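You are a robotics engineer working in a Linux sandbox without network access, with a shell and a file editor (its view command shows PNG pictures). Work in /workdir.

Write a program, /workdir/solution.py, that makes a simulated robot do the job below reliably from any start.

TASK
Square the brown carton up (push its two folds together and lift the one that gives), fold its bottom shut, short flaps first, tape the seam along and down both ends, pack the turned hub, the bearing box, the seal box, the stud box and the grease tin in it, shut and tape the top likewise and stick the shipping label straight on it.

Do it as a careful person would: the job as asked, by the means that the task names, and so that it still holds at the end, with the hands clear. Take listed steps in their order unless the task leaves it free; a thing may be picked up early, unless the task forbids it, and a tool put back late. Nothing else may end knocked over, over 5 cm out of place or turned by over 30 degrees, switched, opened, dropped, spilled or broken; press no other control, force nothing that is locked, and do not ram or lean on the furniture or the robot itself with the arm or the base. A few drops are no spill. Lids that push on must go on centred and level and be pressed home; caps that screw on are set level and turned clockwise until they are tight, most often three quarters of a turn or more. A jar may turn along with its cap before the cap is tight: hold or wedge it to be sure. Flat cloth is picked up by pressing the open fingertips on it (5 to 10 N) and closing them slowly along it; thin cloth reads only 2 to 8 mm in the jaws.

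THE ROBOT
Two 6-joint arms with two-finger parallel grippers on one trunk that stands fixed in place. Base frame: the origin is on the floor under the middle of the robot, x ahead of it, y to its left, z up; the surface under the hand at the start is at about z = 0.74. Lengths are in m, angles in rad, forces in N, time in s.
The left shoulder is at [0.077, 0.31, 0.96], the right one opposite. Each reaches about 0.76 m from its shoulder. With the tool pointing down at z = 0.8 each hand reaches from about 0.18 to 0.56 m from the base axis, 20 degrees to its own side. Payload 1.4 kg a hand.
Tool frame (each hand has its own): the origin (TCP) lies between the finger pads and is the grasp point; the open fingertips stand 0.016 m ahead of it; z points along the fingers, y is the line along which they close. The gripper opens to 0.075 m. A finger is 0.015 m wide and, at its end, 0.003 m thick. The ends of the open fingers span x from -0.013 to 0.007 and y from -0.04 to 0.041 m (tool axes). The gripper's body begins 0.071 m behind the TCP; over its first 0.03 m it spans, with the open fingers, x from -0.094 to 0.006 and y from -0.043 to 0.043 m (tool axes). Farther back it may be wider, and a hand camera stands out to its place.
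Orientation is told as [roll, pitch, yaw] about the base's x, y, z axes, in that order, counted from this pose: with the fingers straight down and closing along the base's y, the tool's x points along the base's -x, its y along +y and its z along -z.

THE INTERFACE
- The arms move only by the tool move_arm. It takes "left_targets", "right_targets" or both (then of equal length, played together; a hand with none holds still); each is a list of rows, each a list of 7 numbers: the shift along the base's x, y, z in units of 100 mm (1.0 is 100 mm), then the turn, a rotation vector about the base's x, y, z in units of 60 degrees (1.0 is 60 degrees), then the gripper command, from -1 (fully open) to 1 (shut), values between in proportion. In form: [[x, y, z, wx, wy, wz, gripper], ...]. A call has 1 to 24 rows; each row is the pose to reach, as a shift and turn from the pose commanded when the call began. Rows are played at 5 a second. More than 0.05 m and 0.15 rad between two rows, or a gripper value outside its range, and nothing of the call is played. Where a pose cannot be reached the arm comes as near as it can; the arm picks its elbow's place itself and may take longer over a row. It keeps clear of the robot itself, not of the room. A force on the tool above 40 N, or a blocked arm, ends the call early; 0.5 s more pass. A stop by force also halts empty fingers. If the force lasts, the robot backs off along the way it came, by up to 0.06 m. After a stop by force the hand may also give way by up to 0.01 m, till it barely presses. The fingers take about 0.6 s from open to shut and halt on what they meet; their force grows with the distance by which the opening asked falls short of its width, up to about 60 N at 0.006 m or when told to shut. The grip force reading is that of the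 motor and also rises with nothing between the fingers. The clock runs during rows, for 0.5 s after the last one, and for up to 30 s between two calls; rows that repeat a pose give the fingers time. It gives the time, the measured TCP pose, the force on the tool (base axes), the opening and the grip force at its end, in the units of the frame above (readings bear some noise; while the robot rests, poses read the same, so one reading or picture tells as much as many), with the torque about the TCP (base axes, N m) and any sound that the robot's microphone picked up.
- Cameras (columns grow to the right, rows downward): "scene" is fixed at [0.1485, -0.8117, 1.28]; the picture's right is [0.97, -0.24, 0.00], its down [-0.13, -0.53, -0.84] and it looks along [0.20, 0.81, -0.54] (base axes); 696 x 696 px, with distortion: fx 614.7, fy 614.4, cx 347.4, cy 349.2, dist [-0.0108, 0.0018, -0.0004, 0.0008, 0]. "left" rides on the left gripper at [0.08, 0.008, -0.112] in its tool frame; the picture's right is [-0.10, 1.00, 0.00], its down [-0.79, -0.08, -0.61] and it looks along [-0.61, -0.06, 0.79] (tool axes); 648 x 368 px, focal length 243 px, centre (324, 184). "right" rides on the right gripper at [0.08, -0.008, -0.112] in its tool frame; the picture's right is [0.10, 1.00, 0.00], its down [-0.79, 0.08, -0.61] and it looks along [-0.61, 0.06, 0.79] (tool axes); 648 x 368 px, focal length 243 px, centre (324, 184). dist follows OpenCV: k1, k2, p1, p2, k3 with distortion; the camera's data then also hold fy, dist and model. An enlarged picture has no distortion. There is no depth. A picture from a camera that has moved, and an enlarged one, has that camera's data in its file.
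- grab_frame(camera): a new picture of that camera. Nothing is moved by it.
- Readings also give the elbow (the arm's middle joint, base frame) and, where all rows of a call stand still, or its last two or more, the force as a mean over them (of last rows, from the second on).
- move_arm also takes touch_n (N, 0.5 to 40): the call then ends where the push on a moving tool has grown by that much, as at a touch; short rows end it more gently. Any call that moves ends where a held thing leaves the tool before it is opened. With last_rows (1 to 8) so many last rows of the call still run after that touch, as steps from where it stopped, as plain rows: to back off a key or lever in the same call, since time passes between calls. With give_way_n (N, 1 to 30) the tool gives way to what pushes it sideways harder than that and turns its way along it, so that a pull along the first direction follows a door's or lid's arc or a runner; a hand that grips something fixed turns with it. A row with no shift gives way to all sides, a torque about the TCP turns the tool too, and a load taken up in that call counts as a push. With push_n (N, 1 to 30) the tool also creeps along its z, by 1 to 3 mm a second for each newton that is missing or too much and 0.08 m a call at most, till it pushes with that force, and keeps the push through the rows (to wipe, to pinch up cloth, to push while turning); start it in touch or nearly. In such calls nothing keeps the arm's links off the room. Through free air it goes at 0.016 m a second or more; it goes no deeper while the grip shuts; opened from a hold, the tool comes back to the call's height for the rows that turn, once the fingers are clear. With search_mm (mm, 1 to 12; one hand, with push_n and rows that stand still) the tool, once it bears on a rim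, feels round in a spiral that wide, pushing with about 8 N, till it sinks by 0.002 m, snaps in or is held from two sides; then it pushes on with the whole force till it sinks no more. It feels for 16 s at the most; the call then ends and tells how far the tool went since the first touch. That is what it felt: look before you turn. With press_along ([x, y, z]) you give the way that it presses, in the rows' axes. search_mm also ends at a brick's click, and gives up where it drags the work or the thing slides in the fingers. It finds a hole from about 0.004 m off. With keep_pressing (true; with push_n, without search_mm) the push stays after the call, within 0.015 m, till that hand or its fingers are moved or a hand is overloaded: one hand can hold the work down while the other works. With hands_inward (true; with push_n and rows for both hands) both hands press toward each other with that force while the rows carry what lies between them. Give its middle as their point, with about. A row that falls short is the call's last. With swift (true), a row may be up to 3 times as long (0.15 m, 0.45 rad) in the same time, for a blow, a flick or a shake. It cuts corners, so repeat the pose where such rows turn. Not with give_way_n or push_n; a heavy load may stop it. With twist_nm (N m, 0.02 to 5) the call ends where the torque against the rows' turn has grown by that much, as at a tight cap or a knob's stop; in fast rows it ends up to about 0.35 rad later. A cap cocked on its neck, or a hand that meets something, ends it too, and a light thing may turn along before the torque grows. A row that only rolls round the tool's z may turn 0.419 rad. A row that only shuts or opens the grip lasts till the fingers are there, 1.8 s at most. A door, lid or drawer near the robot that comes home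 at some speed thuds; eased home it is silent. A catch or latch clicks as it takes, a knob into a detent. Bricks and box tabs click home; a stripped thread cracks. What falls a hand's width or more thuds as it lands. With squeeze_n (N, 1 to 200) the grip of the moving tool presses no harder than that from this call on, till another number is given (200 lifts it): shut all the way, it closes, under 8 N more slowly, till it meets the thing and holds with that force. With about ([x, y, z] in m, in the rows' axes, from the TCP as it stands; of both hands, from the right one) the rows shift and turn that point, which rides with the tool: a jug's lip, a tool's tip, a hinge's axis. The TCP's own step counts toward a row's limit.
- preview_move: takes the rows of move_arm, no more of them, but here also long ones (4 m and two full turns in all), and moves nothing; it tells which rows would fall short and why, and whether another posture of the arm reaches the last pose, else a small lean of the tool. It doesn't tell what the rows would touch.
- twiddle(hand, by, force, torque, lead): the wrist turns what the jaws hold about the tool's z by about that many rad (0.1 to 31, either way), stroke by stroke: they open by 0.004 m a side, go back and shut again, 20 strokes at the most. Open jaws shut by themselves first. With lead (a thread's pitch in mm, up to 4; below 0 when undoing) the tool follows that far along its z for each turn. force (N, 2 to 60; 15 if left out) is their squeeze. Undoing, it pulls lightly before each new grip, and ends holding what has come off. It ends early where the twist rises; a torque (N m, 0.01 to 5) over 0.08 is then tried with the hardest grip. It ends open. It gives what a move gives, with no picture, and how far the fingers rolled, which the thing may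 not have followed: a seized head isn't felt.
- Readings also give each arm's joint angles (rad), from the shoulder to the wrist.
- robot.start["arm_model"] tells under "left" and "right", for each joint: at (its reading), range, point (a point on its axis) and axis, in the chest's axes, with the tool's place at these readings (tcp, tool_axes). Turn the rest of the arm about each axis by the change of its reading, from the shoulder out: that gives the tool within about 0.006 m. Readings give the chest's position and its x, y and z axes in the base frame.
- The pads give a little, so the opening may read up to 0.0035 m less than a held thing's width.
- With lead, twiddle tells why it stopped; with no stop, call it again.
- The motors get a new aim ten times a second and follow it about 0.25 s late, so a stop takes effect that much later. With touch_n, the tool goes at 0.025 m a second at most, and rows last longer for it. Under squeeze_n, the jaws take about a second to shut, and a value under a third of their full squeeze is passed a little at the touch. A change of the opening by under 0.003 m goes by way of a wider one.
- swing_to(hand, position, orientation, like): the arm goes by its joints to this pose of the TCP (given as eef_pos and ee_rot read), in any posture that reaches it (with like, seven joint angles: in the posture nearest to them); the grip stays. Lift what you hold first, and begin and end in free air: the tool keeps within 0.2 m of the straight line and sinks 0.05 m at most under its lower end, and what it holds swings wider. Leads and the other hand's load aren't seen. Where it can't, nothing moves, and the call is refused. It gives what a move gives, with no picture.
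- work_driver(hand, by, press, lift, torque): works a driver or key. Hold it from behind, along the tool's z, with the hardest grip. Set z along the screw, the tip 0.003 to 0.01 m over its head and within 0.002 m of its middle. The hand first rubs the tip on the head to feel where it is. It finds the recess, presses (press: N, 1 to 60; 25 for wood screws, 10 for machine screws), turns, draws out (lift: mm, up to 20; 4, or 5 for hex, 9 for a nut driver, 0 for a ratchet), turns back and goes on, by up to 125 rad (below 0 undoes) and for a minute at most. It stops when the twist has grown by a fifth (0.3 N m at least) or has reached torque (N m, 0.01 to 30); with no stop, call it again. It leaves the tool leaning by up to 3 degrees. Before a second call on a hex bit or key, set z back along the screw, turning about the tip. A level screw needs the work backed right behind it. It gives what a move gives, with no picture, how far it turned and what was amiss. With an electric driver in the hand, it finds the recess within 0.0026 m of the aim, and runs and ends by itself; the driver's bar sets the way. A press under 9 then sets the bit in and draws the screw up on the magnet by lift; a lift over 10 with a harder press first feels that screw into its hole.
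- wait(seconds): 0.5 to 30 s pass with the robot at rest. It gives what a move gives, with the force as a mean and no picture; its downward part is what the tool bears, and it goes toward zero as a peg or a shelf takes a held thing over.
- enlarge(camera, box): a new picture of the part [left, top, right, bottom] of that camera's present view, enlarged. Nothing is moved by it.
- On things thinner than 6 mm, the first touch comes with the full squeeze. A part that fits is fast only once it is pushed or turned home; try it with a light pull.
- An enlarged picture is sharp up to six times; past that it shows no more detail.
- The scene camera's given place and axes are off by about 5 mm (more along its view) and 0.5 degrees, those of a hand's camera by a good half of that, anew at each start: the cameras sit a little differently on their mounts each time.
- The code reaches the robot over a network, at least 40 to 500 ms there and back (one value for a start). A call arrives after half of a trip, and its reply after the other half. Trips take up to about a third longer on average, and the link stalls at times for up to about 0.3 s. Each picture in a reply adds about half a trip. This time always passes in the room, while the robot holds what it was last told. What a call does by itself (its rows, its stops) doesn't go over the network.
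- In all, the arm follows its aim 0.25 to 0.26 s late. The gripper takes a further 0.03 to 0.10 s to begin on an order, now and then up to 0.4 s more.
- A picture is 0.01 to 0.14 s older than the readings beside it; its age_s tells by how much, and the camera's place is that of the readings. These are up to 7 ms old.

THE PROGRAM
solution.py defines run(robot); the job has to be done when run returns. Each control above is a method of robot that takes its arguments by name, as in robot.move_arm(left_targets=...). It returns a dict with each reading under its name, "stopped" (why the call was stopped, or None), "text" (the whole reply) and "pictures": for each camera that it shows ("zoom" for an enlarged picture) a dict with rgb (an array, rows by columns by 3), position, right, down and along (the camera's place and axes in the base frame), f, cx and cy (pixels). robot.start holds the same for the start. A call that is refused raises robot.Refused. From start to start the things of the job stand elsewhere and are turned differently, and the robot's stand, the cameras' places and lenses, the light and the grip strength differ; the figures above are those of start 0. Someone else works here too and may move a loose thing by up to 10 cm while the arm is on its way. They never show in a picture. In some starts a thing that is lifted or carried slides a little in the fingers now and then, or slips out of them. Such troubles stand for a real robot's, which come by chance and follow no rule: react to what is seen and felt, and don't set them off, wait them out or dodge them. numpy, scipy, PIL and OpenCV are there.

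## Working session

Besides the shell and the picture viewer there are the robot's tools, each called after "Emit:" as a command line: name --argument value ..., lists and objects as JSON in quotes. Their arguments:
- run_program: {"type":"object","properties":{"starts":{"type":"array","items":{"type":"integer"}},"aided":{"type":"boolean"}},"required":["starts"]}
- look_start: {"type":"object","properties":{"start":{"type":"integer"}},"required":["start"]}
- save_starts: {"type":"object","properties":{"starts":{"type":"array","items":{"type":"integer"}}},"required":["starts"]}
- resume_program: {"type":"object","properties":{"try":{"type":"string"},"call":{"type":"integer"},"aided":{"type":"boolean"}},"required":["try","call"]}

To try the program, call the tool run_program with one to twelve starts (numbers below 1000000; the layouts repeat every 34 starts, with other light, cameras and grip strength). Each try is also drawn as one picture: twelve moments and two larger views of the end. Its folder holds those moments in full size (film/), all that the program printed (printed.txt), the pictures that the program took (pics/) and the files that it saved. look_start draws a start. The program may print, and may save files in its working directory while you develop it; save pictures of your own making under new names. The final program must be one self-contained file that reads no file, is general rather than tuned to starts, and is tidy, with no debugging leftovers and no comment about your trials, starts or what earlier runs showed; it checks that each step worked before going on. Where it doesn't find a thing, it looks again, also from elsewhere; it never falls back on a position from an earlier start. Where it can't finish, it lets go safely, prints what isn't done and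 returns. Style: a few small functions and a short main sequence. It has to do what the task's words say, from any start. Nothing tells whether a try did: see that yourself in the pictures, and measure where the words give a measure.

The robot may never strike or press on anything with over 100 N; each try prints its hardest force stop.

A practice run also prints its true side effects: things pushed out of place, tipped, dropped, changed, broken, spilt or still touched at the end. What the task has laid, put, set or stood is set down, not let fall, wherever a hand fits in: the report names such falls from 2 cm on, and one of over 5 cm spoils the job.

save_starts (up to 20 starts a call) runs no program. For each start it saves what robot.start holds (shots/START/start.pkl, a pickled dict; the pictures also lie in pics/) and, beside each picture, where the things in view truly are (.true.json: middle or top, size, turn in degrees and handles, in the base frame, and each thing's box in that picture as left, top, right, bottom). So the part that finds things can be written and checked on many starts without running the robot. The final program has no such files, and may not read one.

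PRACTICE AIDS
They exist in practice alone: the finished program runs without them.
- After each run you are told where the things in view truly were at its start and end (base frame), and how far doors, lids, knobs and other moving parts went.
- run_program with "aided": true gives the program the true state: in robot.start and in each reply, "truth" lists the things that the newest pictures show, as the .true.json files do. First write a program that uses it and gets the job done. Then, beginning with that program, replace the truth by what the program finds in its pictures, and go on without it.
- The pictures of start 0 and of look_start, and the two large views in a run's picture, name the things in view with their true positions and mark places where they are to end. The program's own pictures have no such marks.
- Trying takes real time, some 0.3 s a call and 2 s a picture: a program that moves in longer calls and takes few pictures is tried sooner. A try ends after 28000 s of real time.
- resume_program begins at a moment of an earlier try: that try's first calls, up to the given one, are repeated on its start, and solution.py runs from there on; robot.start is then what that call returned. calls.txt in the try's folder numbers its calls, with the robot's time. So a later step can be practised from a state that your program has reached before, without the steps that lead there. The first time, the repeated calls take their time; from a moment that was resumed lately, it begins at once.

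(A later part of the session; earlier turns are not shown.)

```bash
cd /workdir; cat dev/core.py dev/rig.py dev/dbg.py
```

```text
from collections import namedtuple

import numpy as np
import cv2
from scipy.spatial.transform import Rotation as Rot

TABLE = 0.74
DOWN = np.diag([-1.0, 1.0, -1.0])
X, Y, Z = np.eye(3)
OPEN, SHUT = -1.0, 1.0
FINGERTIP = 0.016 * Z
Aim = namedtuple('Aim', 'at R grip push', defaults=(None, None, None, np.zeros(3)))
STIFFNESS = np.array([80.0, 80.0, 80.0, 10.0, 10.0, 10.0])


def vec(*a):
    return np.array(a, float)


def unit(v):
    return np.asarray(v, float) / np.linalg.norm(v)


def turn(axis, degrees):
    return Rot.from_rotvec(unit(axis) * np.radians(degrees)).as_matrix()


def rotvec(matrix):
    return Rot.from_matrix(matrix).as_rotvec()


def facing(heading, lean, roll=0.0):
    """Tool axes: fingers leaning from straight down toward a heading, rolled about themselves (degrees)."""
    return turn(Z, heading) @ turn(Y, -lean) @ turn(Z, roll) @ DOWN


def jaws(width):
    """Gripper command for an opening in metres."""
    return float(np.clip(1 - 2 * width / 0.075, -1, 1))


class Arm:
    """One arm: its readings, the pose last commanded and its kinematics."""

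    def __init__(self, name, start):
        self.name = name
        model = start['arm_model'][name]
        real = [0, 1, 3, 4, 5, 6]
        chest, axes = vec(*start['chest position']), np.array(start['chest axes']).T
        self.zero = np.array(model['at'])[real]
        self.limits = np.array(model['range'])[real]
        self.points = np.array(model['point'])[real] @ axes.T + chest
        self.axes = np.array([unit(a) for a in np.array(model['axis'])[real] @ axes.T])
        self.home = (axes @ model['tcp'] + chest,
                     Rot.from_matrix(axes @ np.array(model['tool_axes']).T).as_matrix())
        self.shoulder = vec(*self.points[0, :2], self.points[1, 2])
        self.read(start)
        self.tip, self.load = FINGERTIP, None
        self.reset(jaws(self.width))

    def read(self, reply):
        get = lambda key: np.array(reply[self.name + '_' + key], float)
        self.p = get('eef_pos')
        self.R = Rot.from_euler('xyz', get('ee_rot')).as_matrix() @ DOWN
        self.force, self.width = get('force'), float(get('width'))
        self.q = get('joint angles')[[0, 1, 3, 4, 5, 6]]

    def chain(self, q):
        """Tool pose, and each joint's point and axis, at these joint angles."""
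        R, t, points, axes = np.eye(3), np.zeros(3), [], []
        for point, axis, angle in zip(self.points, self.axes, q - self.zero):
            points.append(R @ point + t)
            axes.append(R @ axis)
            step = cv2.Rodrigues(axis * angle)[0]
            t = t + R @ (point - step @ point)
            R = R @ step
        return R @ self.home[0] + t, R @ self.home[1], np.array(points), np.array(axes)

    def solve(self, p, R):
        """Joint angles for a pose, and how far (rad) the nearest joint stays from its end."""
        x, z = R[:, 0], R[:, 2]
        wrist = p - 0.1665 * z - 0.0437 * x - self.shoulder
        swing = np.arctan2(wrist[1], wrist[0])
        out = vec(np.cos(swing), np.sin(swing), 0)
        pitch = np.arctan2(-z[2], z @ out)
        far, high = wrist @ out - 0.0738 * np.cos(pitch) - 0.02, wrist[2] + 0.0738 * np.sin(pitch)
        stretch = (far ** 2 + high ** 2 - 0.264 ** 2 - 0.2522 ** 2) / (2 * 0.264 * 0.2522)
        bend = np.arccos(np.clip(stretch, -1, 1))
        upper = np.arctan2(high, far) + np.arctan2(0.2522 * np.sin(bend), 0.264 + 0.2522 * np.cos(bend))
        side = np.sin(pitch) * out + np.cos(pitch) * Z
        mirror = np.sign(self.axes[0, 2])
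        q = vec(mirror * swing, np.pi / 2 - upper, bend + 0.2402, pitch + upper - bend - 0.2402,
                np.pi / 2 - mirror * np.arcsin(np.clip(z @ np.cross(Z, out), -1, 1)),
                mirror * np.arctan2(np.cross(x, side) @ z, -side @ x))
        room = min((q - self.limits[:, 0]).min(), (self.limits[:, 1] - q).min(), bend - 0.15)
        return q, float(room if stretch < 1 else 1 - stretch - 0.15)

    def reachable(self, aim):
        """The aim with the tool turned as little as it takes to bring it within reach."""
        R = aim.R
        for _ in range(40):
            p = aim.at - R @ self.tip
            q, room = self.solve(p, R)
            if room >= 0.03:
                break
            if q[2] < 0.43:
                R = turn(np.cross(R[:, 2], aim.at - self.shoulder), 2) @ R
            else:
                R = self.chain(np.clip(q, *(self.limits + vec(0.035, -0.035)).T))[1]
        return aim._replace(R=R)

    def bearing(self, p, R, loads):
        """The pose to command so that the soft joints stand at (p, R) while they exert (force, point) loads."""
        q = np.clip(self.solve(p, R)[0], *self.limits.T)
        here, faced, points, axes = self.chain(q)
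        torque = sum(np.cross(axes, at - points) @ force for force, at in loads)
        there, turned = self.chain(np.clip(q + torque / STIFFNESS, *self.limits.T))[:2]
        return p + there - here, turned @ faced.T @ R

    def tool(self, aim):
        """The tool's pose for an aim of the working tip."""
        return aim.at - aim.R @ self.tip, aim.R

    def command(self, aim):
        """The pose to command for an aim, allowing for the load, the push and the known offset."""
        (p, R), loads = self.tool(aim), []
        if self.load:
            loads.append((self.load[0] * Z, p + R @ self.load[1]))
        if aim.push.any():
            loads.append((aim.push, aim.at))
        if loads:
            p, R = self.bearing(p, R, loads)
        return p + self.trim[:3], Rot.from_rotvec(self.trim[3:]).as_matrix() @ R

    def work_with(self, tip, load=None):
        """From now on aims place this point of the tool; load is a weight and the point where it hangs."""
        self.aim = self.aim._replace(at=self.aim.at + self.aim.R @ (tip - self.tip))
        self.tip, self.load = tip, load

    def reset(self, grip):
        self.aim, self.sent, self.trim = Aim(self.at, self.R, grip), (self.p, self.R), np.zeros(6)

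    @property
    def at(self):
        return self.p + self.R @ self.tip


class Camera:
    """A picture with the place of the camera that took it."""

    def __init__(self, picture):
        self.rgb = np.asarray(picture['rgb'])
        self.at = np.array(picture['position'], float)
        axes = np.array([picture[k] for k in ('right', 'down', 'along')], float).T
        self.R = Rot.from_matrix(axes).as_matrix()
        self.K = np.array([[picture['f'], 0, picture['cx']],
                           [0, picture.get('fy', picture['f']), picture['cy']], [0, 0, 1.0]])
        self.dist = np.array(picture.get('dist', np.zeros(5)), float)

    def project(self, points):
        points = np.asarray(points, float)
        c = (points.reshape(-1, 3) - self.at) @ self.R
        x, y = (c[:, :2] / np.maximum(c[:, 2:], 1e-4)).T
        k1, k2, p1, p2, k3 = self.dist
        r2 = np.minimum(x * x + y * y, 4.0)
        gain = 1 + r2 * (k1 + r2 * (k2 + r2 * k3))
        u = x * gain + 2 * p1 * x * y + p2 * (r2 + 2 * x * x)
        v = y * gain + p1 * (r2 + 2 * y * y) + 2 * p2 * x * y
        uv = np.c_[u, v] * np.diag(self.K)[:2] + self.K[:2, 2] - 0.5
        return uv.reshape(points.shape[:-1] + (2,))

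    def rays(self, pixels):
        pixels = np.asarray(pixels, float).reshape(-1, 1, 2) + 0.5
        flat = cv2.undistortPoints(pixels, self.K, self.dist).reshape(-1, 2)
        return np.c_[flat, np.ones(len(flat))] @ self.R.T

    def on_plane(self, pixels, z):
        rays = self.rays(pixels)
        return self.at + rays * ((z - self.at[2]) / rays[:, 2])[:, None]
def blend(a, b, share):
    """The aim that share of the way from aim a to aim b."""
    R = Rot.from_rotvec(share * rotvec(b.R @ a.R.T)).as_matrix() @ a.R
    return Aim(a.at + share * (b.at - a.at), R, b.grip, a.push + share * (b.push - a.push))


def after(last, aim):
    """An aim in which what was left out stays as it was."""
    return Aim(*(old if new is None else new for old, new in zip(last, aim)))


def steps_between(a, b, speed, spin):
    """How many rows it takes from one pose to another."""
    return int(np.ceil(5 * max(np.linalg.norm(b[0] - a[0]) / speed,
                               np.linalg.norm(rotvec(b[1] @ a[1].T)) / spin, 0.01)))


class Rig:
    """Both arms and the cameras."""

    def __init__(self, robot):
        self.robot = robot
        self.left, self.right = Arm('left', robot.start), Arm('right', robot.start)
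        self.arms = (self.left, self.right)
        self.reply = robot.start

    def note(self, reply):
        self.reply = reply
        for arm in self.arms:
            arm.read(reply)
        return reply

    def look(self, camera):
        return Camera(self.robot.grab_frame(camera=camera)['pictures'][camera])

    def zoom(self, camera, box):
        return Camera(self.robot.enlarge(camera=camera, box=[int(v) for v in box])['pictures']['zoom'])

    def play(self, aims, **options):
        """Play equally many aims for one or both arms as rows; tells why it stopped, if it did."""
        rows, last = {arm: [] for arm in aims}, {arm: arm.sent for arm in aims}
        for step in zip(*aims.values()):
            step = [arm.reachable(aim) for arm, aim in zip(aims, step)]
            sent = {arm: arm.command(aim) for arm, aim in zip(aims, step)}
            count = max(steps_between(last[arm], sent[arm], 0.245, 0.74) for arm in aims)
            for arm, aim in zip(aims, step):
                ends = [Aim(*pose, aim.grip, aim.push) for pose in (last[arm], sent[arm])]
                rows[arm] += [(blend(*ends, (k + 1) / count), aim) for k in range(count)]
            last = sent
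        for first in range(0, len(rows[arm]), 24):
            targets = {arm.name + '_targets': [
                [*((row.at - arm.sent[0]) * 10).tolist(), *(rotvec(row.R @ arm.sent[1].T) / np.radians(60)).tolist(),
                 row.grip] for row, _ in part[first:first + 24]] for arm, part in rows.items()}
            reply = self.note(self.robot.move_arm(**targets, **options))
            trouble = reply['stopped']
            for arm, part in rows.items():
                row, arm.aim = part[first:first + 24][-1]
                arm.sent = row[:2]
                self.trace(arm, reply)  # DEV
                short = any(key.startswith(arm.name + ' hand') and 'reach' in key for key in reply)
                if reply['stopped'] or short:
                    arm.reset(row.grip)
                    if not reply['stopped']:
                        arm.sent = arm.command(arm.aim)
                    trouble = trouble or 'out of reach'
            if trouble:
                return trouble
        return None

    def follow(self, paths, speed=0.2, spin=0.7, hold=0, **options):
        """Move arms together in straight lines through equally many aims each."""
        aims = {arm: [arm.aim] for arm in paths}
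        for step in zip(*paths.values()):
            legs = {arm: (aims[arm][-1], after(aims[arm][-1], to)) for arm, to in zip(paths, step)}
            count = max(steps_between(arm.command(a), arm.command(b), speed, spin) for arm, (a, b) in legs.items())
            for arm, (a, b) in legs.items():
                aims[arm] += [blend(a, b, (k + 1) / count) for k in range(count)]
        return self.play({arm: part[1:] + part[-1:] * hold for arm, part in aims.items()}, **options)

    def travel(self, goals):
        """Move arms through free air by their joints, which keeps every pose on the way within reach."""
        goals = {arm: arm.reachable(after(arm.aim, goal)) for arm, goal in goals.items()}
        ends = {arm: [np.clip(arm.solve(*arm.tool(aim))[0], *(arm.limits + vec(0.02, -0.02)).T)
                      for aim in (arm.aim, goal)] for arm, goal in goals.items()}
        count = max(int(np.abs(b - a).max() / 0.12) + 2 for a, b in ends.values())
        aims = {arm: [] for arm in goals}
        for arm, (a, b) in ends.items():
            arm.trim = np.zeros(6)
            for k in range(1, count):
                p, R = arm.chain(a + (b - a) * k / count)[:2]
                at = p + R @ arm.tip
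                at[2] = max(at[2], min(arm.aim.at[2], goals[arm].at[2]))
                aims[arm].append(Aim(at, R, goals[arm].grip))
            aims[arm].append(goals[arm])
        return self.play(aims)

    def go(self, arm, at=None, R=None, grip=None, push=np.zeros(3), **options):
        return self.follow({arm: [Aim(at, R, grip, push)]}, **options)

    def shift(self, arm, by, **options):
        return self.go(arm, arm.aim.at + by, **options)

    def settle(self, *arms, within=0.0015, tries=3):
        """Take out sag and friction, so that arms in free air stand where they were sent."""
        for _ in range(tries):
            off = {arm: np.r_[arm.tool(arm.aim)[0] - arm.p, rotvec(arm.aim.R @ arm.R.T)] for arm in arms}
            off = {arm: error for arm, error in off.items()
                   if np.linalg.norm(error[:3]) > within or np.linalg.norm(error[3:]) > 0.025}
            if not off:
                return
            for arm, error in off.items():
                arm.trim = arm.trim + 0.8 * error
            self.play({arm: [arm.aim] for arm in off})




# ---- development only ----
import os, time, json, pickle
np.set_printoptions(precision=3, suppress=True, linewidth=200)
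VERBOSE = True
_log = open('trace.txt', 'a')
def log(*a):
    print(*a, file=_log, flush=True)
def _trace(self, arm, reply):
    extra = [k + ':' + str(reply[k])[:80] for k in reply if not k.startswith(('left_', 'right_', 'chest')) and k not in ('truth', 'pictures', 'text', 'time', 'stopped') and 'joints allow' not in k]
    f = lambda v, k=1: ','.join('%d' % round(x * k) for x in v)
    log(arm.name[0].upper(), 't%.0f' % reply['time'], 'at', f(arm.at, 1000), 'e', f(arm.at - arm.aim.at, 1000),
        'd', f(np.degrees(rotvec(arm.R @ arm.aim.R.T))), 'F', f(arm.force), 'w%.1f' % (1000 * arm.width), reply['stopped'] or '', *extra)
Rig.trace = _trace
def things(rig, *cams):
    out = {}
    for c in cams or ('scene',):
        r = rig.robot.grab_frame(camera=c)
        for t in r.get('truth', []):
            out[t['name'].replace('brown carton ', '')] = t
    return out
def last_pic():
    import glob
    return os.path.basename(max(glob.glob('pics/*.png') or ['-']))[:3]
def state(rig, tag='', *cams):
    t = things(rig, *cams)
    c = t.get('brown carton', {})
    log('##', last_pic(), tag, 'front', c.get('centre'), 'yaw', c.get('yaw'), 'tilt', c.get('tilt'), ' '.join('%s=%s' % (''.join(w[0] for w in k.split()), v['now']) for k, v in sorted(t.items()) if 'now' in v))
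    return t
def zoom_at(rig, name, cam, p, size):
    uv = cam.project(p); r = size / 2 * cam.K[0, 0] / np.linalg.norm(p - cam.at)
    h, w = cam.rgb.shape[:2]; rx = r * w / h
    x0 = int(np.clip(uv[0] - rx, 0, max(0, w - 2 * rx))); y0 = int(np.clip(uv[1] - r, 0, max(0, h - 2 * r)))
    return rig.zoom(name, [x0, y0, min(w, x0 + 2 * rx), min(h, y0 + 2 * r)])
def start_no():
    return int(os.getcwd().rsplit('start', 1)[1].split('_')[0])
def view(rig, tag, p, size=0.4, cam='scene'):
    t = state(rig, tag, cam)
    c = Camera(rig.robot.start['pictures']['scene']) if cam == 'scene' else rig.look(cam)
    zoom_at(rig, cam, c, p, size)
    return t
def resumed(robot):
    s=robot.start
    if 'arm_model' not in s or 'scene' not in s.get('pictures',{}):
        s0=pickle.load(open('/workdir/shots/%d/start.pkl'%(start_no()%34),'rb')) if os.path.exists('/workdir/shots') else None
        log('keys',list(s))
        if 'left_eef_pos' not in s: s.update({k:v for k,v in robot.wait(seconds=0.5).items() if k!='pictures'})
        if 'arm_model' not in s: s['arm_model']=s0['arm_model']
        s['pictures']=robot.grab_frame(camera='scene')['pictures']
    return Rig(robot)
def spy(rig,arm,eye,target,roll=0):
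    v=target-eye; Rm=facing(heading(v),90-np.degrees(np.arctan2(-v[2],np.hypot(v[0],v[1])))-25,roll)
    rig.travel({arm:Aim(eye-Rm@vec(.08,0,-.112)+Rm@arm.tip,Rm,OPEN)})
```

```bash
cd /workdir; cat dev/st.py dev/e.py; cat mk.sh last.sh
```

```text
def heading(v): return np.degrees(np.arctan2(v[1],v[0]))
def sincos(d): return np.sin(np.radians(d)),np.cos(np.radians(d))
def true_flat(rig):
    c=things(rig)['brown carton']; e2=-turn(Z,c['yaw'])@X
    return vec(*c['centre'][:2],TABLE),np.cross(e2,Z),e2
def true_box(rig,end,*cams):
    t=things(rig,*cams); c=t['brown carton']; a=turn(Z,c['yaw'])@X; a*=-np.sign(a[1]); n=np.cross(Z,a)
    th=[v['now'] if 'back' not in k else 180-v['now'] for k,v in t.items() if k.endswith('wall')]
    th=th[0] if th else 90
    log('box',c['centre'],c['yaw'],th)
    return vec(*c['centre'])+0.0735*(sincos(th)[0]*n+sincos(th)[1]*a)+0.046*Z,a,n,th
def square(rig,dwell):
    L,R=rig.left,rig.right
    o,e1,e2=true_flat(rig); h=heading(e1)
    RL,RR=facing(h,30,-90),facing(h+85,35,-90)
    lip=o-0.137*e1-0.02*e2; fold=o-0.275*e2-0.02*e1
    rig.travel({L:Aim(lip+0.1*Z,RL,SHUT),R:Aim(fold+0.1*Z,RR,SHUT)})
    rig.follow({L:[Aim(lip+0.02*Z)],R:[Aim(fold+0.02*Z)]},speed=.1); rig.settle(L,R)
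    rig.follow({L:[Aim(lip,push=-2*Z)],R:[Aim(fold,push=-2*Z)]},speed=.03,hold=1)
    z0,zr=L.at[2],R.at[2]
    rig.go(R,fold+(zr+0.01-TABLE)*Z)
    lip[2]=z0
    for k in range(3):
        rig.go(L,lip+0.02*Z); rig.go(L,lip+0.004*Z,speed=.03); rig.settle(L,within=.001)
        lip=lip+0.025*e1
        rig.go(L,lip+0.005*Z,speed=.03); lip=vec(*L.at[:2],z0)
        rig.go(L,lip+0.002*Z,push=-13*Z,speed=.03,spin=.15,hold=1)
        if L.at[2]<z0+0.004: break
        lip=lip-0.015*e1; rig.go(L,L.at+0.01*Z)
    state(rig,'press'); o,e1,e2=true_flat(rig)
    fold=o-0.275*e2-0.025*e1; fold[2]=zr
    rig.go(R,fold+0.01*Z); rig.go(R,fold,push=-Z,speed=.04); rig.go(R,fold+0.024*e2,push=2*e2-Z,speed=.04,hold=1)
    hinge=R.at+0.148*e2
    arc=lambda a,r: hinge+r*(sincos(a)[0]*Z-sincos(a)[1]*e2)
    rig.follow({R:[Aim(arc(a,.148),push=2*e2+Z) for a in range(5,61,5)]},speed=.08); state(rig,'60')
    rig.follow({R:[Aim(arc(a,.135),push=2*e2) for a in range(70,141,10)]},speed=.1,hold=1); state(rig,'140'); rig.robot.wait(seconds=dwell)
    rig.follow({R:[Aim(arc(a,.135)) for a in range(130,69,-10)]+[Aim(arc(60,.15))]},speed=.08)
    rig.follow({L:[Aim(L.at+0.01*Z),Aim(L.at+0.05*Z-0.04*e1)],R:[Aim(arc(60,.16)),Aim(arc(60,.2))]},speed=.1)
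    return state(rig,'squared')
def tip_up(rig,end,goal):
    L,R=rig.left,rig.right
    o,e1,e2=true_flat(rig)
    L.work_with(np.zeros(3)); g=o-0.103*e1+0.005*e2+0.149*Z; R0=facing(heading(e1)-50,90,-90)
    rig.go(L,L.at+0.05*Z+0.05*e2)
    rig.travel({L:Aim(g-0.06*e1+.02*e2,turn(e2,20)@R0,jaws(.05)),R:Aim(vec(.36,-.45,.95),facing(0,20))}); rig.settle(L)
    rig.go(L,g,speed=.1)
    pivot=o+0.121*e1; move=goal-(pivot+0.075*e1)
    def pose(a,lift=0,grip=None): return Aim(pivot+turn(e2,a)@(g-pivot)+move*np.clip((a-20)/40,0,1)+lift*Z,turn(e2,np.clip(a,20,62))@R0,grip)
    rig.follow({L:[pose(0,0,jaws(.025)),pose(10),pose(20)]},speed=.1); rig.settle(L); rig.go(L,grip=SHUT,hold=3); view(rig,'pinch',vec(.43,-.15,.87),.45)
    rig.follow({L:[pose(30,.01),pose(40,.015),pose(50,.015),pose(62,.015)]},speed=.15); rig.settle(L); view(rig,'hanging',vec(.43,-.15,.87),.45)
    rig.follow({L:[pose(62),pose(62,0,jaws(.012)),pose(70,0,jaws(.02)),pose(80,0,jaws(.03)),pose(90,0,jaws(.04))]},speed=.05); view(rig,'standing',vec(.43,-.15,.87),.45)
    rig.shift(L,0.05*Z,speed=.1); L.work_with(FINGERTIP)
def fold(rig,end,r=.05):
    L,R=rig.left,rig.right
    c,a,n,th=true_box(rig,end); d=heading(a); rim=c-0.004*Z
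    def arc(out,half,deg,r=r,base=rim): return base+half*out+r*(sincos(deg)[1]*Z-sincos(deg)[0]*out)
    RL,RR=facing(d+5,32),facing(d+168,32)
    both=lambda degs,**k: rig.follow({L:[Aim(arc(-a,.106,x)) for x in degs],R:[Aim(arc(a,.106,x)+.008*n) for x in degs]},**k)
    rig.travel({L:Aim(arc(-a,.15,0,.11),RL,SHUT),R:Aim(arc(a,.17,0,.06)+.01*n,RR,SHUT)})
    both([-30]); rig.settle(L,R); both(range(-20,31,10),speed=.05); state(rig,'short 30')
    both(range(40,71,10),speed=.05); view(rig,'short 70',c,.4)
    both(range(80,151,10),speed=.06); view(rig,'short 150',c,.4); rig.robot.wait(seconds=5)
    both(range(130,29,-20),speed=.08); view(rig,'short free',c,.4)
    c,a,n,th=true_box(rig,end); d=heading(a)
    RL,RR=facing(d+45,50),facing(d+150,45)
    pl=lambda x,r=.055: arc(-n,.076,x,r,c)-.015*a
    pr=lambda x,r=.055: arc(n,.076,x,r,c)+.015*a
    rig.follow({L:[Aim(arc(-a,.15,0,.05)),Aim(pl(-30)-.13*a,RL),Aim(pl(-30))],
                R:[Aim(arc(a,.15,0,.05)),Aim(pr(-30)+.13*a,RR),Aim(pr(-30))]},speed=.12); rig.settle(L,R)
    view(rig,'long 0',c,.4)
    both=lambda degs,**k: rig.follow({L:[Aim(pl(x)) for x in degs],R:[Aim(pr(x)) for x in degs]},**k)
    both(range(-20,51,10),speed=.06); view(rig,'long 50',c,.4)
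    both(range(60,111,10),speed=.06); view(rig,'long 110',c,.4); rig.robot.wait(seconds=8)
    rig.follow({L:[Aim(pl(x)) for x in (70,50,30,10)]+[Aim(pl(10)-.13*a)],R:[Aim(pr(x)) for x in (70,50,30,10)]+[Aim(pr(10)+.13*a)]},speed=.1); view(rig,'long free',c,.4)
def roll_over(rig,pivot,e,half,w,h,move,pitch,twist,force=6):
    L,R=rig.left,rig.right; f=np.cross(Z,e)
    def aim(sg,ang,gap=0,F=force,up=0):
        s=np.clip(ang/60,0,1)
        Rm=turn(e,pitch[0]+(pitch[1]-pitch[0])*s)@facing(heading(sg*e),38,sg*(90-twist))
        return Aim(pivot+turn(-e,ang)@(h*Z-w*f)+move*np.clip(ang/90,0,1)-sg*(half+gap)*e+up*Z,Rm,SHUT,sg*F*e)
    both=lambda steps,**k: rig.follow({L:[aim(1,*s) for s in steps],R:[aim(-1,*s) for s in steps]},**k)
    rig.travel({L:aim(1,0,.04,0,.1),R:aim(-1,0,.04,0,.1)})
    both([(0,.015,0)]); rig.settle(L,R); both([(0,0,0),(0,)],speed=.04,hold=1); view(rig,'clamp',pivot-.1*f+.1*Z,.45)
    for a in (20,40,60,75,90):
        both([(a-10,),(a,)],speed=.08); state(rig,str(a))
    view(rig,'90',pivot+move+.1*Z,.45)
    both([(90,0,0),(90,.03,0)],speed=.05); both([(90,.04,0,.1)]); view(rig,'free',pivot+move+.1*Z,.45)
def run(robot):
    rig=Rig(robot); L,R=rig.left,rig.right; k=start_no()//34
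    square(rig,5)
    o,e1,e2=true_flat(rig); rig.shift(L,.06*Z+.05*e2)
    pivot=o+.121*e1; move=vec(.42,-.15,TABLE)-(pivot+.075*e1)
    roll_over(rig,pivot,-e2,.105,.155,(.075,.04,.075)[k],move,((55,0),(20,20),(55,0))[k],(0,25,25)[k])
    c,a,n,th=true_box(rig,'bottom'); d=heading(a); rim=c-.004*Z
    def arc(out,deg,Rm,f=1,r=.06):
        s,co=sincos(deg); F=f*min(.15+.003*max(deg,0),.3)/r*(deg>=0)
        return Aim(rim+.101*out+r*(co*Z+s*out),Rm,None,F*(co*out-s*Z))
    pl=lambda x,f=1: arc(-a,x,facing(d+20,30),f); pr=lambda x,f=1: arc(a,x,facing(d+160,30),f)
    rig.travel({L:Aim(pl(-25).at+.06*Z,pl(0).R),R:Aim(pr(-25).at+.06*Z,pr(0).R)}); rig.follow({L:[pl(-25)],R:[pr(-25)]}); rig.settle(L,R)
    for x in (0,25,50,75,100):
        rig.follow({L:[pl(x)],R:[pr(x)]},speed=.05,spin=.3); state(rig,str(x))
    view(rig,'',c,.4)
    rig.follow({L:[pl(x,0) for x in (80,50,20,-10)],R:[pr(x,0) for x in (80,50,20,-10)]},speed=.08); view(rig,'free',c,.4)
#!/bin/bash
# usage: mk.sh part...   (concatenates dev parts into solution.py)
cd /workdir/dev; cat core.py rig.py dbg.py "$@" > ../solution.py; python3 -m py_compile ../solution.py && date
#!/bin/bash
# last.sh [pattern] [cols] [scale]: trace of last run (or of S=<start>, or D=<dir>) + montage of its pictures to tmp/m<S>.png
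cd /workdir; d=${D:-$(ls -d runs/*start${S:-*} | tail -1)}; echo $d $(date +%T); cat $d/trace.txt 2>/dev/null | grep -E "${G:-.}" | cut -c1-${W:-200} | tail -${T:-200}; tail -5 $d/printed.txt
[ -n "$1" ] && python3 tmp/mont.py tmp/m${S:-1}.png ${2:-4} ${3:-0.6} $(ls $d/pics/*.png | grep -v /000_ | grep -E "$1" | tail -${N:-99})
exit 0
```

```bash
cd /workdir; cat dev/e_short.py dev/e_long.py; echo; tail -45 runs/028*/solution.py; ls runs; cat runs/029_start41/trace.txt | tail -60
```

```text
def run(robot):
    rig=resumed(robot); L,R=rig.left,rig.right
    c,a,n,th=true_box(rig,'bottom'); d=heading(a); rim=c-0.004*Z
    def arc(out,deg,r,side,Rm,f=1): 
        s,co=sincos(deg); F=f*min(.15+.004*max(deg,0),.35)/r*(deg>=0)
        return Aim(rim+side+.107*out+r*(co*Z-s*out),Rm,None,F*(-co*out-s*Z))
    lean=lambda x: np.clip(65-.5*x,30,65)
    if start_no()==41:
        pl=lambda x,f=1: arc(-a,x,.06,-.008*n,facing(d+5,lean(x)),f); pr=lambda x,f=1: arc(a,x,.06,.008*n,facing(d+170,lean(x)),f)
        rig.travel({L:Aim(rim-.15*a+.11*Z,facing(d+5,55),SHUT),R:Aim(rim+.17*a+.06*Z,facing(d+170,65),SHUT)})
        rig.follow({L:[pl(-20)],R:[pr(-20)]}); rig.settle(L,R)
        for x in (0,15,30,45,60,90,115,140):
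            rig.follow({L:[pl(x)],R:[pr(x)]},speed=.05,spin=.3); state(rig,str(x))
        view(rig,'',c,.4); robot.wait(seconds=5)
        rig.follow({L:[pl(x,0) for x in (120,90,60,30)],R:[pr(x,0) for x in (120,90,60,30)]},speed=.05); view(rig,'free',c,.4)
    else:
        near=c-0.0735*(sincos(th)[0]*n+sincos(th)[1]*a); rim=near+.0735*n-.004*Z; g=near-0.045*a+0.04*Z
        pr=lambda x,f=1: arc(a,x,.06,-np.interp(x,(40,90),(.045,0))*n,facing(d+175,lean(x)),f)
        rig.travel({L:Aim(g+0.07*Z-.02*a,facing(d,55),jaws(.05)),R:Aim(rim+.18*a+.06*Z,facing(d+175,65),SHUT)}); rig.settle(L,R)
        rig.go(L,g,speed=.08); rig.go(L,grip=SHUT,hold=3); rig.follow({R:[pr(-25)]}); rig.settle(R); state(rig,'held')
        for x in (0,15,30,45,60,90,115,140):
            p=pr(x); rig.follow({L:[Aim(push=-p.push*vec(1,1,0))],R:[p]},speed=.05,spin=.3); state(rig,str(x))
        view(rig,'',c,.4); robot.wait(seconds=5)
        rig.follow({L:[Aim()]*4,R:[pr(x,0) for x in (120,90,60,30)]},speed=.05); view(rig,'free',c,.4)
def get_gun(rig):
    L,R=rig.left,rig.right
    rig.travel({R:Aim(vec(.40,-.5,.98),facing(-20,15),OPEN)})
    o=vec(.484,-.516,.769); yaw=10
    R.work_with(np.zeros(3))
    G=turn(Z,yaw); g=o+G@vec(-.045,-.017,0); g[2]=.768
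    rig.travel({R:Aim(g+.08*Z,facing(yaw,30),OPEN)}); rig.settle(R); rig.go(R,g,speed=.1); rig.settle(R); rig.go(R,grip=SHUT,hold=3)
    piv=o+G@vec(.03,0,0); T=lambda a: Aim(piv+turn(Z,a)@(g-piv),facing(yaw+a,30))
    rig.follow({R:[T(a) for a in (10,20,30,40)]},speed=.08,spin=.4); rig.settle(R); rig.go(R,grip=OPEN,hold=3); rig.shift(R,.1*Z)
    o=piv+turn(Z,40)@(o-piv); yaw+=40
    G=turn(Z,yaw); g=o+G@vec(-.057,-.017,0); g[2]=.768
    rig.travel({R:Aim(g+.1*Z,facing(yaw,15,180),OPEN)}); rig.settle(R); rig.go(R,g,speed=.1); rig.settle(R); rig.go(R,grip=SHUT,hold=3)
    t=things(rig,'right').get('red tape gun',{'centre':o,'yaw':yaw}); o=vec(*t['centre']); G=turn(Z,t['yaw']); log(t)
    rel=G.T@R.R; roller=o+G@vec(.1415,-.0505,0); com=o+G@vec(.03,0,0)
    R.work_with(R.R.T@(roller-R.p),(4.2,R.R.T@(com-R.p)))
    log('rel',rel.round(4).tolist(),'tip',R.tip.round(4).tolist(),'load',R.load[1].round(4).tolist())
    rig.shift(R,.2*Z,speed=.1)
    return rel
def run(robot):
    rig=resumed(robot); L,R=rig.left,rig.right
    c,a,n,th=true_box(rig,'bottom'); d=heading(a)
    def arc(out,deg,r,side,Rm,f=1): 
        s,co=sincos(deg); F=f*min(.15+.003*max(deg,0),.35)/r*(deg>=0)
        return Aim(c+side*np.interp(deg,(10,50,90),(-.008,.005,.025))+.078*out+r*(co*Z-s*out),Rm,None,F*(-co*out-s*Z))
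    RL,RR=facing(d+15,45),facing(d+180,42)
    pl=lambda x,f=1: arc(-n,x,.06,-a,RL,f); pr=lambda x,f=1: arc(n,x,.06,a,RR,f)
    log(L.solve(*L.tool(pl(-20)))[1],R.solve(*R.tool(pr(-20)))[1])
    rig.follow({L:[Aim(c-.07*a+.12*Z),Aim(pl(-25).at+.07*Z,RL),pl(-25)],R:[Aim(c+.07*a+.12*Z),Aim(pr(-25).at+.07*Z,RR),pr(-25)]},speed=.15); rig.settle(L,R)
    state(rig)
    for x in (0,20,40,60,75,90):
        rig.follow({L:[pl(x)],R:[pr(x)]},speed=.05,spin=.3); state(rig,str(x))
    view(rig,'',c,.4)
    rig.follow({L:[pl(x,0) for x in (70,50,30)]+[Aim(c-.1*a+.1*Z)],R:[pr(x,0) for x in (70,50,30)]+[Aim(c+.1*a+.12*Z)]},speed=.08); view(rig,'free',c,.4)
    rel=get_gun(rig)
    c,a,n,th=true_box(rig,'bottom'); d=heading(a)
    rig.go(L,c-.06*a+.07*Z,facing(d,50),jaws(.06)); rig.settle(L)
    rig.go(L,c-.06*a+.002*Z,push=-14*Z,speed=.04,hold=1); view(rig,'held',c,.4)

    rig.shift(L,0.05*Z,speed=.1); L.work_with(FINGERTIP)
def fold(rig,end,r=.05):
    L,R=rig.left,rig.right
    c,a,n,th=true_box(rig,end); d=heading(a); rim=c-0.004*Z
    def arc(out,half,deg,r=r,base=rim): return base+half*out+r*(sincos(deg)[1]*Z-sincos(deg)[0]*out)
    RL,RR=facing(d+5,32),facing(d+168,32)
    both=lambda degs,**k: rig.follow({L:[Aim(arc(-a,.106,x)) for x in degs],R:[Aim(arc(a,.106,x)+.008*n) for x in degs]},**k)
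    rig.travel({L:Aim(arc(-a,.15,0,.11),RL,SHUT),R:Aim(arc(a,.17,0,.06)+.01*n,RR,SHUT)})
    both([-30]); rig.settle(L,R); both(range(-20,31,10),speed=.05); state(rig,'short 30')
    both(range(40,71,10),speed=.05); view(rig,'short 70',c,.4)
    both(range(80,151,10),speed=.06); view(rig,'short 150',c,.4); rig.robot.wait(seconds=5)
    both(range(130,29,-20),speed=.08); view(rig,'short free',c,.4)
    c,a,n,th=true_box(rig,end); d=heading(a)
    RL,RR=facing(d+45,50),facing(d+150,45)
    pl=lambda x,r=.055: arc(-n,.076,x,r,c)-.015*a
    pr=lambda x,r=.055: arc(n,.076,x,r,c)+.015*a
    rig.follow({L:[Aim(arc(-a,.15,0,.05)),Aim(pl(-30)-.13*a,RL),Aim(pl(-30))],
                R:[Aim(arc(a,.15,0,.05)),Aim(pr(-30)+.13*a,RR),Aim(pr(-30))]},speed=.12); rig.settle(L,R)
    view(rig,'long 0',c,.4)
    both=lambda degs,**k: rig.follow({L:[Aim(pl(x)) for x in degs],R:[Aim(pr(x)) for x in degs]},**k)
    both(range(-20,51,10),speed=.06); view(rig,'long 50',c,.4)
    both(range(60,111,10),speed=.06); view(rig,'long 110',c,.4); rig.robot.wait(seconds=8)
    rig.follow({L:[Aim(pl(x)) for x in (70,50,30,10)]+[Aim(pl(10)-.13*a)],R:[Aim(pr(x)) for x in (70,50,30,10)]+[Aim(pr(10)+.13*a)]},speed=.1); view(rig,'long free',c,.4)
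def run(robot):
    rig=resumed(robot); L,R=rig.left,rig.right
    c,a,n,th=true_box(rig,'bottom'); d=heading(a)
    rel=Rot.from_matrix([[0.9655, 0.0146, 0.26], [0.0149, -0.9999, 0.001], [0.26, 0.0029, -0.9656]]).as_matrix()
    W=lambda al: turn(Z,d)@turn(Y,al)@turn(X,90)@rel
    end=c-.105*a+.002*Z
    R.work_with(vec(0.1931, 0.0368, 0.0514),(4.2,vec(0.0862, -0.0153, 0.0224))); R.aim=Aim(end+.012*Z+.05*a,W(50),SHUT,-5*Z); R.sent=R.command(R.aim)
    L.reset(OPEN); rig.shift(L,.1*Z)
    spy(rig,L,vec(.52,.40,.92),end-.02*Z)
    def cam(tag=''):
        state(rig,tag); log('   roller',((R.at-end)@np.c_[a,n,Z]*1000).round()); zoom_at(rig,'left',rig.look('left'),end-.02*Z,.14)
    rig.go(R,end+.012*Z+.005*a,W(45),push=-3*Z,speed=.04,hold=1); cam()
    rig.go(R,end+.012*Z-.005*a,push=-1*Z,speed=.04,hold=1); cam()
    rig.go(R,end+.012*Z-.025*a,speed=.04,hold=1); rig.settle(R); cam()
    rig.go(R,end-.02*Z-.025*a,speed=.04,hold=1); cam()
    rig.go(R,end-.045*Z-.02*a,speed=.04,hold=1); rig.settle(R); cam()
    rig.go(R,end-.045*Z-.014*a,speed=.04,hold=1); cam()
    rig.go(R,end-.045*Z-.008*a,speed=.04,hold=1); cam()
    for al in (52,60,68,76):
        rig.go(R,end-.012*a-.047*Z,W(al),speed=.03,hold=1); cam(str(al))
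    rig.go(R,end-.04*a-.07*Z,speed=.03,hold=1); cam()
    rig.go(R,end-.06*a+.03*Z,speed=.05,hold=1); cam()
003_start7
004_start7
005_start7
006_start7
007_start7
008_start7
009_start7
010_start7
011_start7
012_start41
012_start7
012_start75
013_start7
013_start75
014_start41
014_start7
014_start75
015_start41
015_start7
015_start75
016_start41
016_start7
016_start75
017_start41
017_start7
018_start41
018_start7
019_start41
019_start7
020_start41
021_start7
022_start41
023_start41
024_start41
025_start41
026_start41
027_start41
028_start41
029_start41
029_start7
029_start75
L t51 at 433,20,877 e 1,2,-3 d 1,0,0 F 3,-1,1 w0.2 
R t51 at 422,-273,878 e 0,-1,-2 d 0,0,0 F 2,0,0 w0.0 
L t52 at 432,-6,784 e 1,1,4 d 0,0,0 F 0,1,2 w0.2 
R t52 at 423,-249,782 e 0,-2,2 d 0,0,0 F 0,0,2 w0.0 
L t54 at 431,-6,779 e 0,1,-1 d 0,0,0 F -1,1,1 w0.2 
R t54 at 422,-247,779 e -1,0,-1 d 0,0,0 F -2,-1,1 w0.0 
L t56 at 433,-14,779 e 3,7,-1 d 0,2,2 F -1,11,0 w0.2 
R t56 at 429,-239,781 e 5,-7,1 d 1,1,-4 F 0,-12,0 w0.0 
## 037 clamp front [0.524, -0.136, 0.742] yaw -112.0 tilt 0 bbf=2.0 bw=95.2 fbf=0.1 lbf=4.4 lw=84.8 rbf=-0.0 rtf=-0.0 rw=84.8
L t59 at 403,-16,824 e 2,10,-7 d 0,3,2 F 1,12,0 w0.2 
R t59 at 399,-241,831 e 6,-5,0 d 1,2,-4 F 1,-10,0 w0.0 
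## 040 20 front [0.49, -0.142, 0.787] yaw -113.0 tilt 3 bbf=1.7 bw=95.4 fbf=0.1 lbf=2.5 lw=84.6 rbf=-0.0 rtf=-0.0 rw=84.6
L t61 at 387,-19,861 e 0,11,-9 d 0,3,2 F -2,12,-1 w0.2 
R t61 at 382,-245,868 e 2,-4,-2 d 1,2,-4 F 1,-10,-2 w0.0 
## 042 40 front [0.472, -0.146, 0.823] yaw -113.0 tilt 3 bbf=1.6 bw=95.6 fbf=0.1 lbf=2.4 lw=84.4 rbf=-0.0 rtf=-0.0 rw=84.4
L t62 at 385,-25,884 e 0,11,-10 d 1,3,2 F 1,13,-1 w0.2 
R t62 at 380,-251,892 e 2,-5,-2 d 1,2,-4 F 2,-12,-2 w0.0 
## 044 60 front [0.47, -0.152, 0.847] yaw -113.0 tilt 4 bbf=1.5 bw=95.8 fbf=0.1 lbf=2.3 lw=84.2 rbf=-0.0 rtf=-0.0 rw=84.2
L t64 at 388,-29,892 e 1,11,-8 d 0,3,2 F -2,14,-3 w0.2 
R t64 at 383,-254,900 e 4,-4,0 d 1,1,-4 F 1,-12,-1 w0.0 
## 046 75 front [0.473, -0.156, 0.855] yaw -113.0 tilt 4 bbf=1.5 bw=95.6 fbf=0.1 lbf=2.4 lw=84.4 rbf=-0.0 rtf=-0.0 rw=84.4
L t66 at 387,-33,889 e -2,11,-6 d 0,3,2 F -2,13,-1 w0.2 
R t66 at 383,-258,897 e 2,-4,2 d 1,2,-4 F -1,-11,0 w0.0 
## 048 90 front [0.472, -0.159, 0.852] yaw -112.0 tilt 4 bbf=1.4 bw=95.4 fbf=0.1 lbf=2.4 lw=84.6 rbf=-0.0 rtf=-0.0 rw=84.6
## 049 90 front [0.472, -0.159, 0.852] yaw -112.0 tilt 4 bbf=1.4 bw=95.4 fbf=0.1 lbf=2.4 lw=84.6 rbf=-0.0 rtf=-0.0 rw=84.6
L t70 at 388,-13,889 e -2,0,-6 d 1,1,0 F 1,-3,0 w0.2 
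R t70 at 380,-282,893 e -1,2,-2 d 0,0,0 F -2,0,0 w0.0 
L t71 at 390,-4,987 e 0,-1,-8 d 1,1,0 F -1,1,-1 w0.2 
R t71 at 380,-291,989 e 0,2,-6 d 0,1,0 F -1,1,-1 w0.0 
## 053 free front [0.449, -0.156, 0.742] yaw -108.0 tilt 0 bbf=1.0 btf=0.3 bw=95.7 lbf=1.2 lw=84.3 rbf=-0.0 rtf=-0.0 rw=84.3
box [0.449, -0.156, 0.742] -108.0 84.3
L t75 at 547,-119,918 e 7,-5,20 d -2,-2,0 F -3,2,0 w0.2 
R t75 at 490,-257,899 e -2,1,1 d 1,0,0 F -3,1,0 w0.0 
L t77 at 562,-127,895 e 22,-14,57 d -6,-7,0 F -2,2,5 w0.2 
R t77 at 520,-267,878 e 27,-10,40 d -1,-8,-1 F -1,-2,7 w0.0 
L t78 at 526,-108,801 e -14,6,-38 d 3,4,0 F -3,2,1 w0.2 
R t78 at 474,-250,808 e -19,7,-31 d 0,5,1 F 0,0,0 w0.0 
L t79 at 532,-107,821 e -7,6,-18 d 2,2,0 F -1,1,-1 w0.2 
R t79 at 483,-255,828 e -10,3,-10 d 0,2,0 F 0,1,0 w0.0 
L t80 at 536,-111,832 e -4,2,-7 d 1,1,0 F 3,-3,0 w0.2 
R t80 at 491,-256,836 e -2,2,-2 d 0,1,0 F 0,1,-1 w0.0 
L t82 at 553,-73,842 e 5,16,-2 d 2,0,2 F -2,1,0 w0.2 
R t82 at 483,-292,841 e -2,-10,-3 d -2,1,-1 F 1,0,0 w0.0 
## 063 0 front [0.462, -0.079, 0.742] yaw -107.0 tilt 0 btf=1.5 bw=142.7 ftf=0.3 lbf=0.7 ltf=1.0 lw=37.3 rtf=-1.0 rw=37.3
L t84 at 557,-37,824 e 2,28,-15 d 4,1,3 F 4,-2,0 w0.2 
R t84 at 469,-323,832 e -8,-17,-7 d -3,2,-2 F -2,1,0 w0.0 
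## 065 25 front [0.465, -0.081, 0.742] yaw -109.0 tilt 0 btf=1.5 bw=144.6 ftf=0.3 ltf=1.0 lw=35.4 rtf=-1.0 rw=35.4
L t87 at 556,-12,792 e -6,34,-31 d 6,3,3 F -5,2,0 w0.2 
R t87 at 454,-342,812 e -17,-17,-11 d -3,4,-2 F 1,1,0 w0.0 
## 067 50 front [0.465, -0.081, 0.742] yaw -109.0 tilt 0 btf=1.5 ftf=0.3 lbf=0.7 ltf=1.0 lw=41.2 rtf=-1.0 rw=41.2
L t89 at 552,-12,764 e -14,23,-35 d 5,4,2 F 2,-2,0 w0.2 
R t89 at 451,-343,787 e -16,-7,-13 d -2,4,-1 F -1,1,0 w0.0 
## 069 75 front [0.465, -0.081, 0.742] yaw -109.0 tilt 0 btf=1.5 ftf=0.3 lbf=0.7 ltf=1.0 lw=41.2 rtf=-1.0 rw=41.2
L t90 at 556,-23,764 e -10,10,-10 d 3,2,1 F -3,4,4 w0.2 
R t90 at 454,-337,768 e -12,0,-5 d 0,3,0 F -1,-3,3 w0.0 
## 071 100 front [0.467, -0.084, 0.742] yaw -110.0 tilt 0 btf=1.6 ftf=0.3 lbf=0.7 ltf=1.9 lw=39.8 rtf=-1.0 rw=39.8
## 072  front [0.467, -0.084, 0.742] yaw -110.0 tilt 0 btf=1.6 ftf=0.3 lbf=0.7 ltf=1.9 lw=39.8 rtf=-1.0 rw=39.8
L t95 at 557,-70,840 e 13,29,-3 d 4,0,3 F 0,5,0 w0.2 
R t95 at 490,-293,844 e 1,-21,1 d -3,0,-2 F -2,-4,2 w0.0 
## 075 free front [0.471, -0.079, 0.742] yaw -109.0 tilt 1 btf=0.1 bw=125.0 ftf=0.6 lbf=0.7 ltf=2.9 lw=55.0 rtf=3.6 rw=55.0
```

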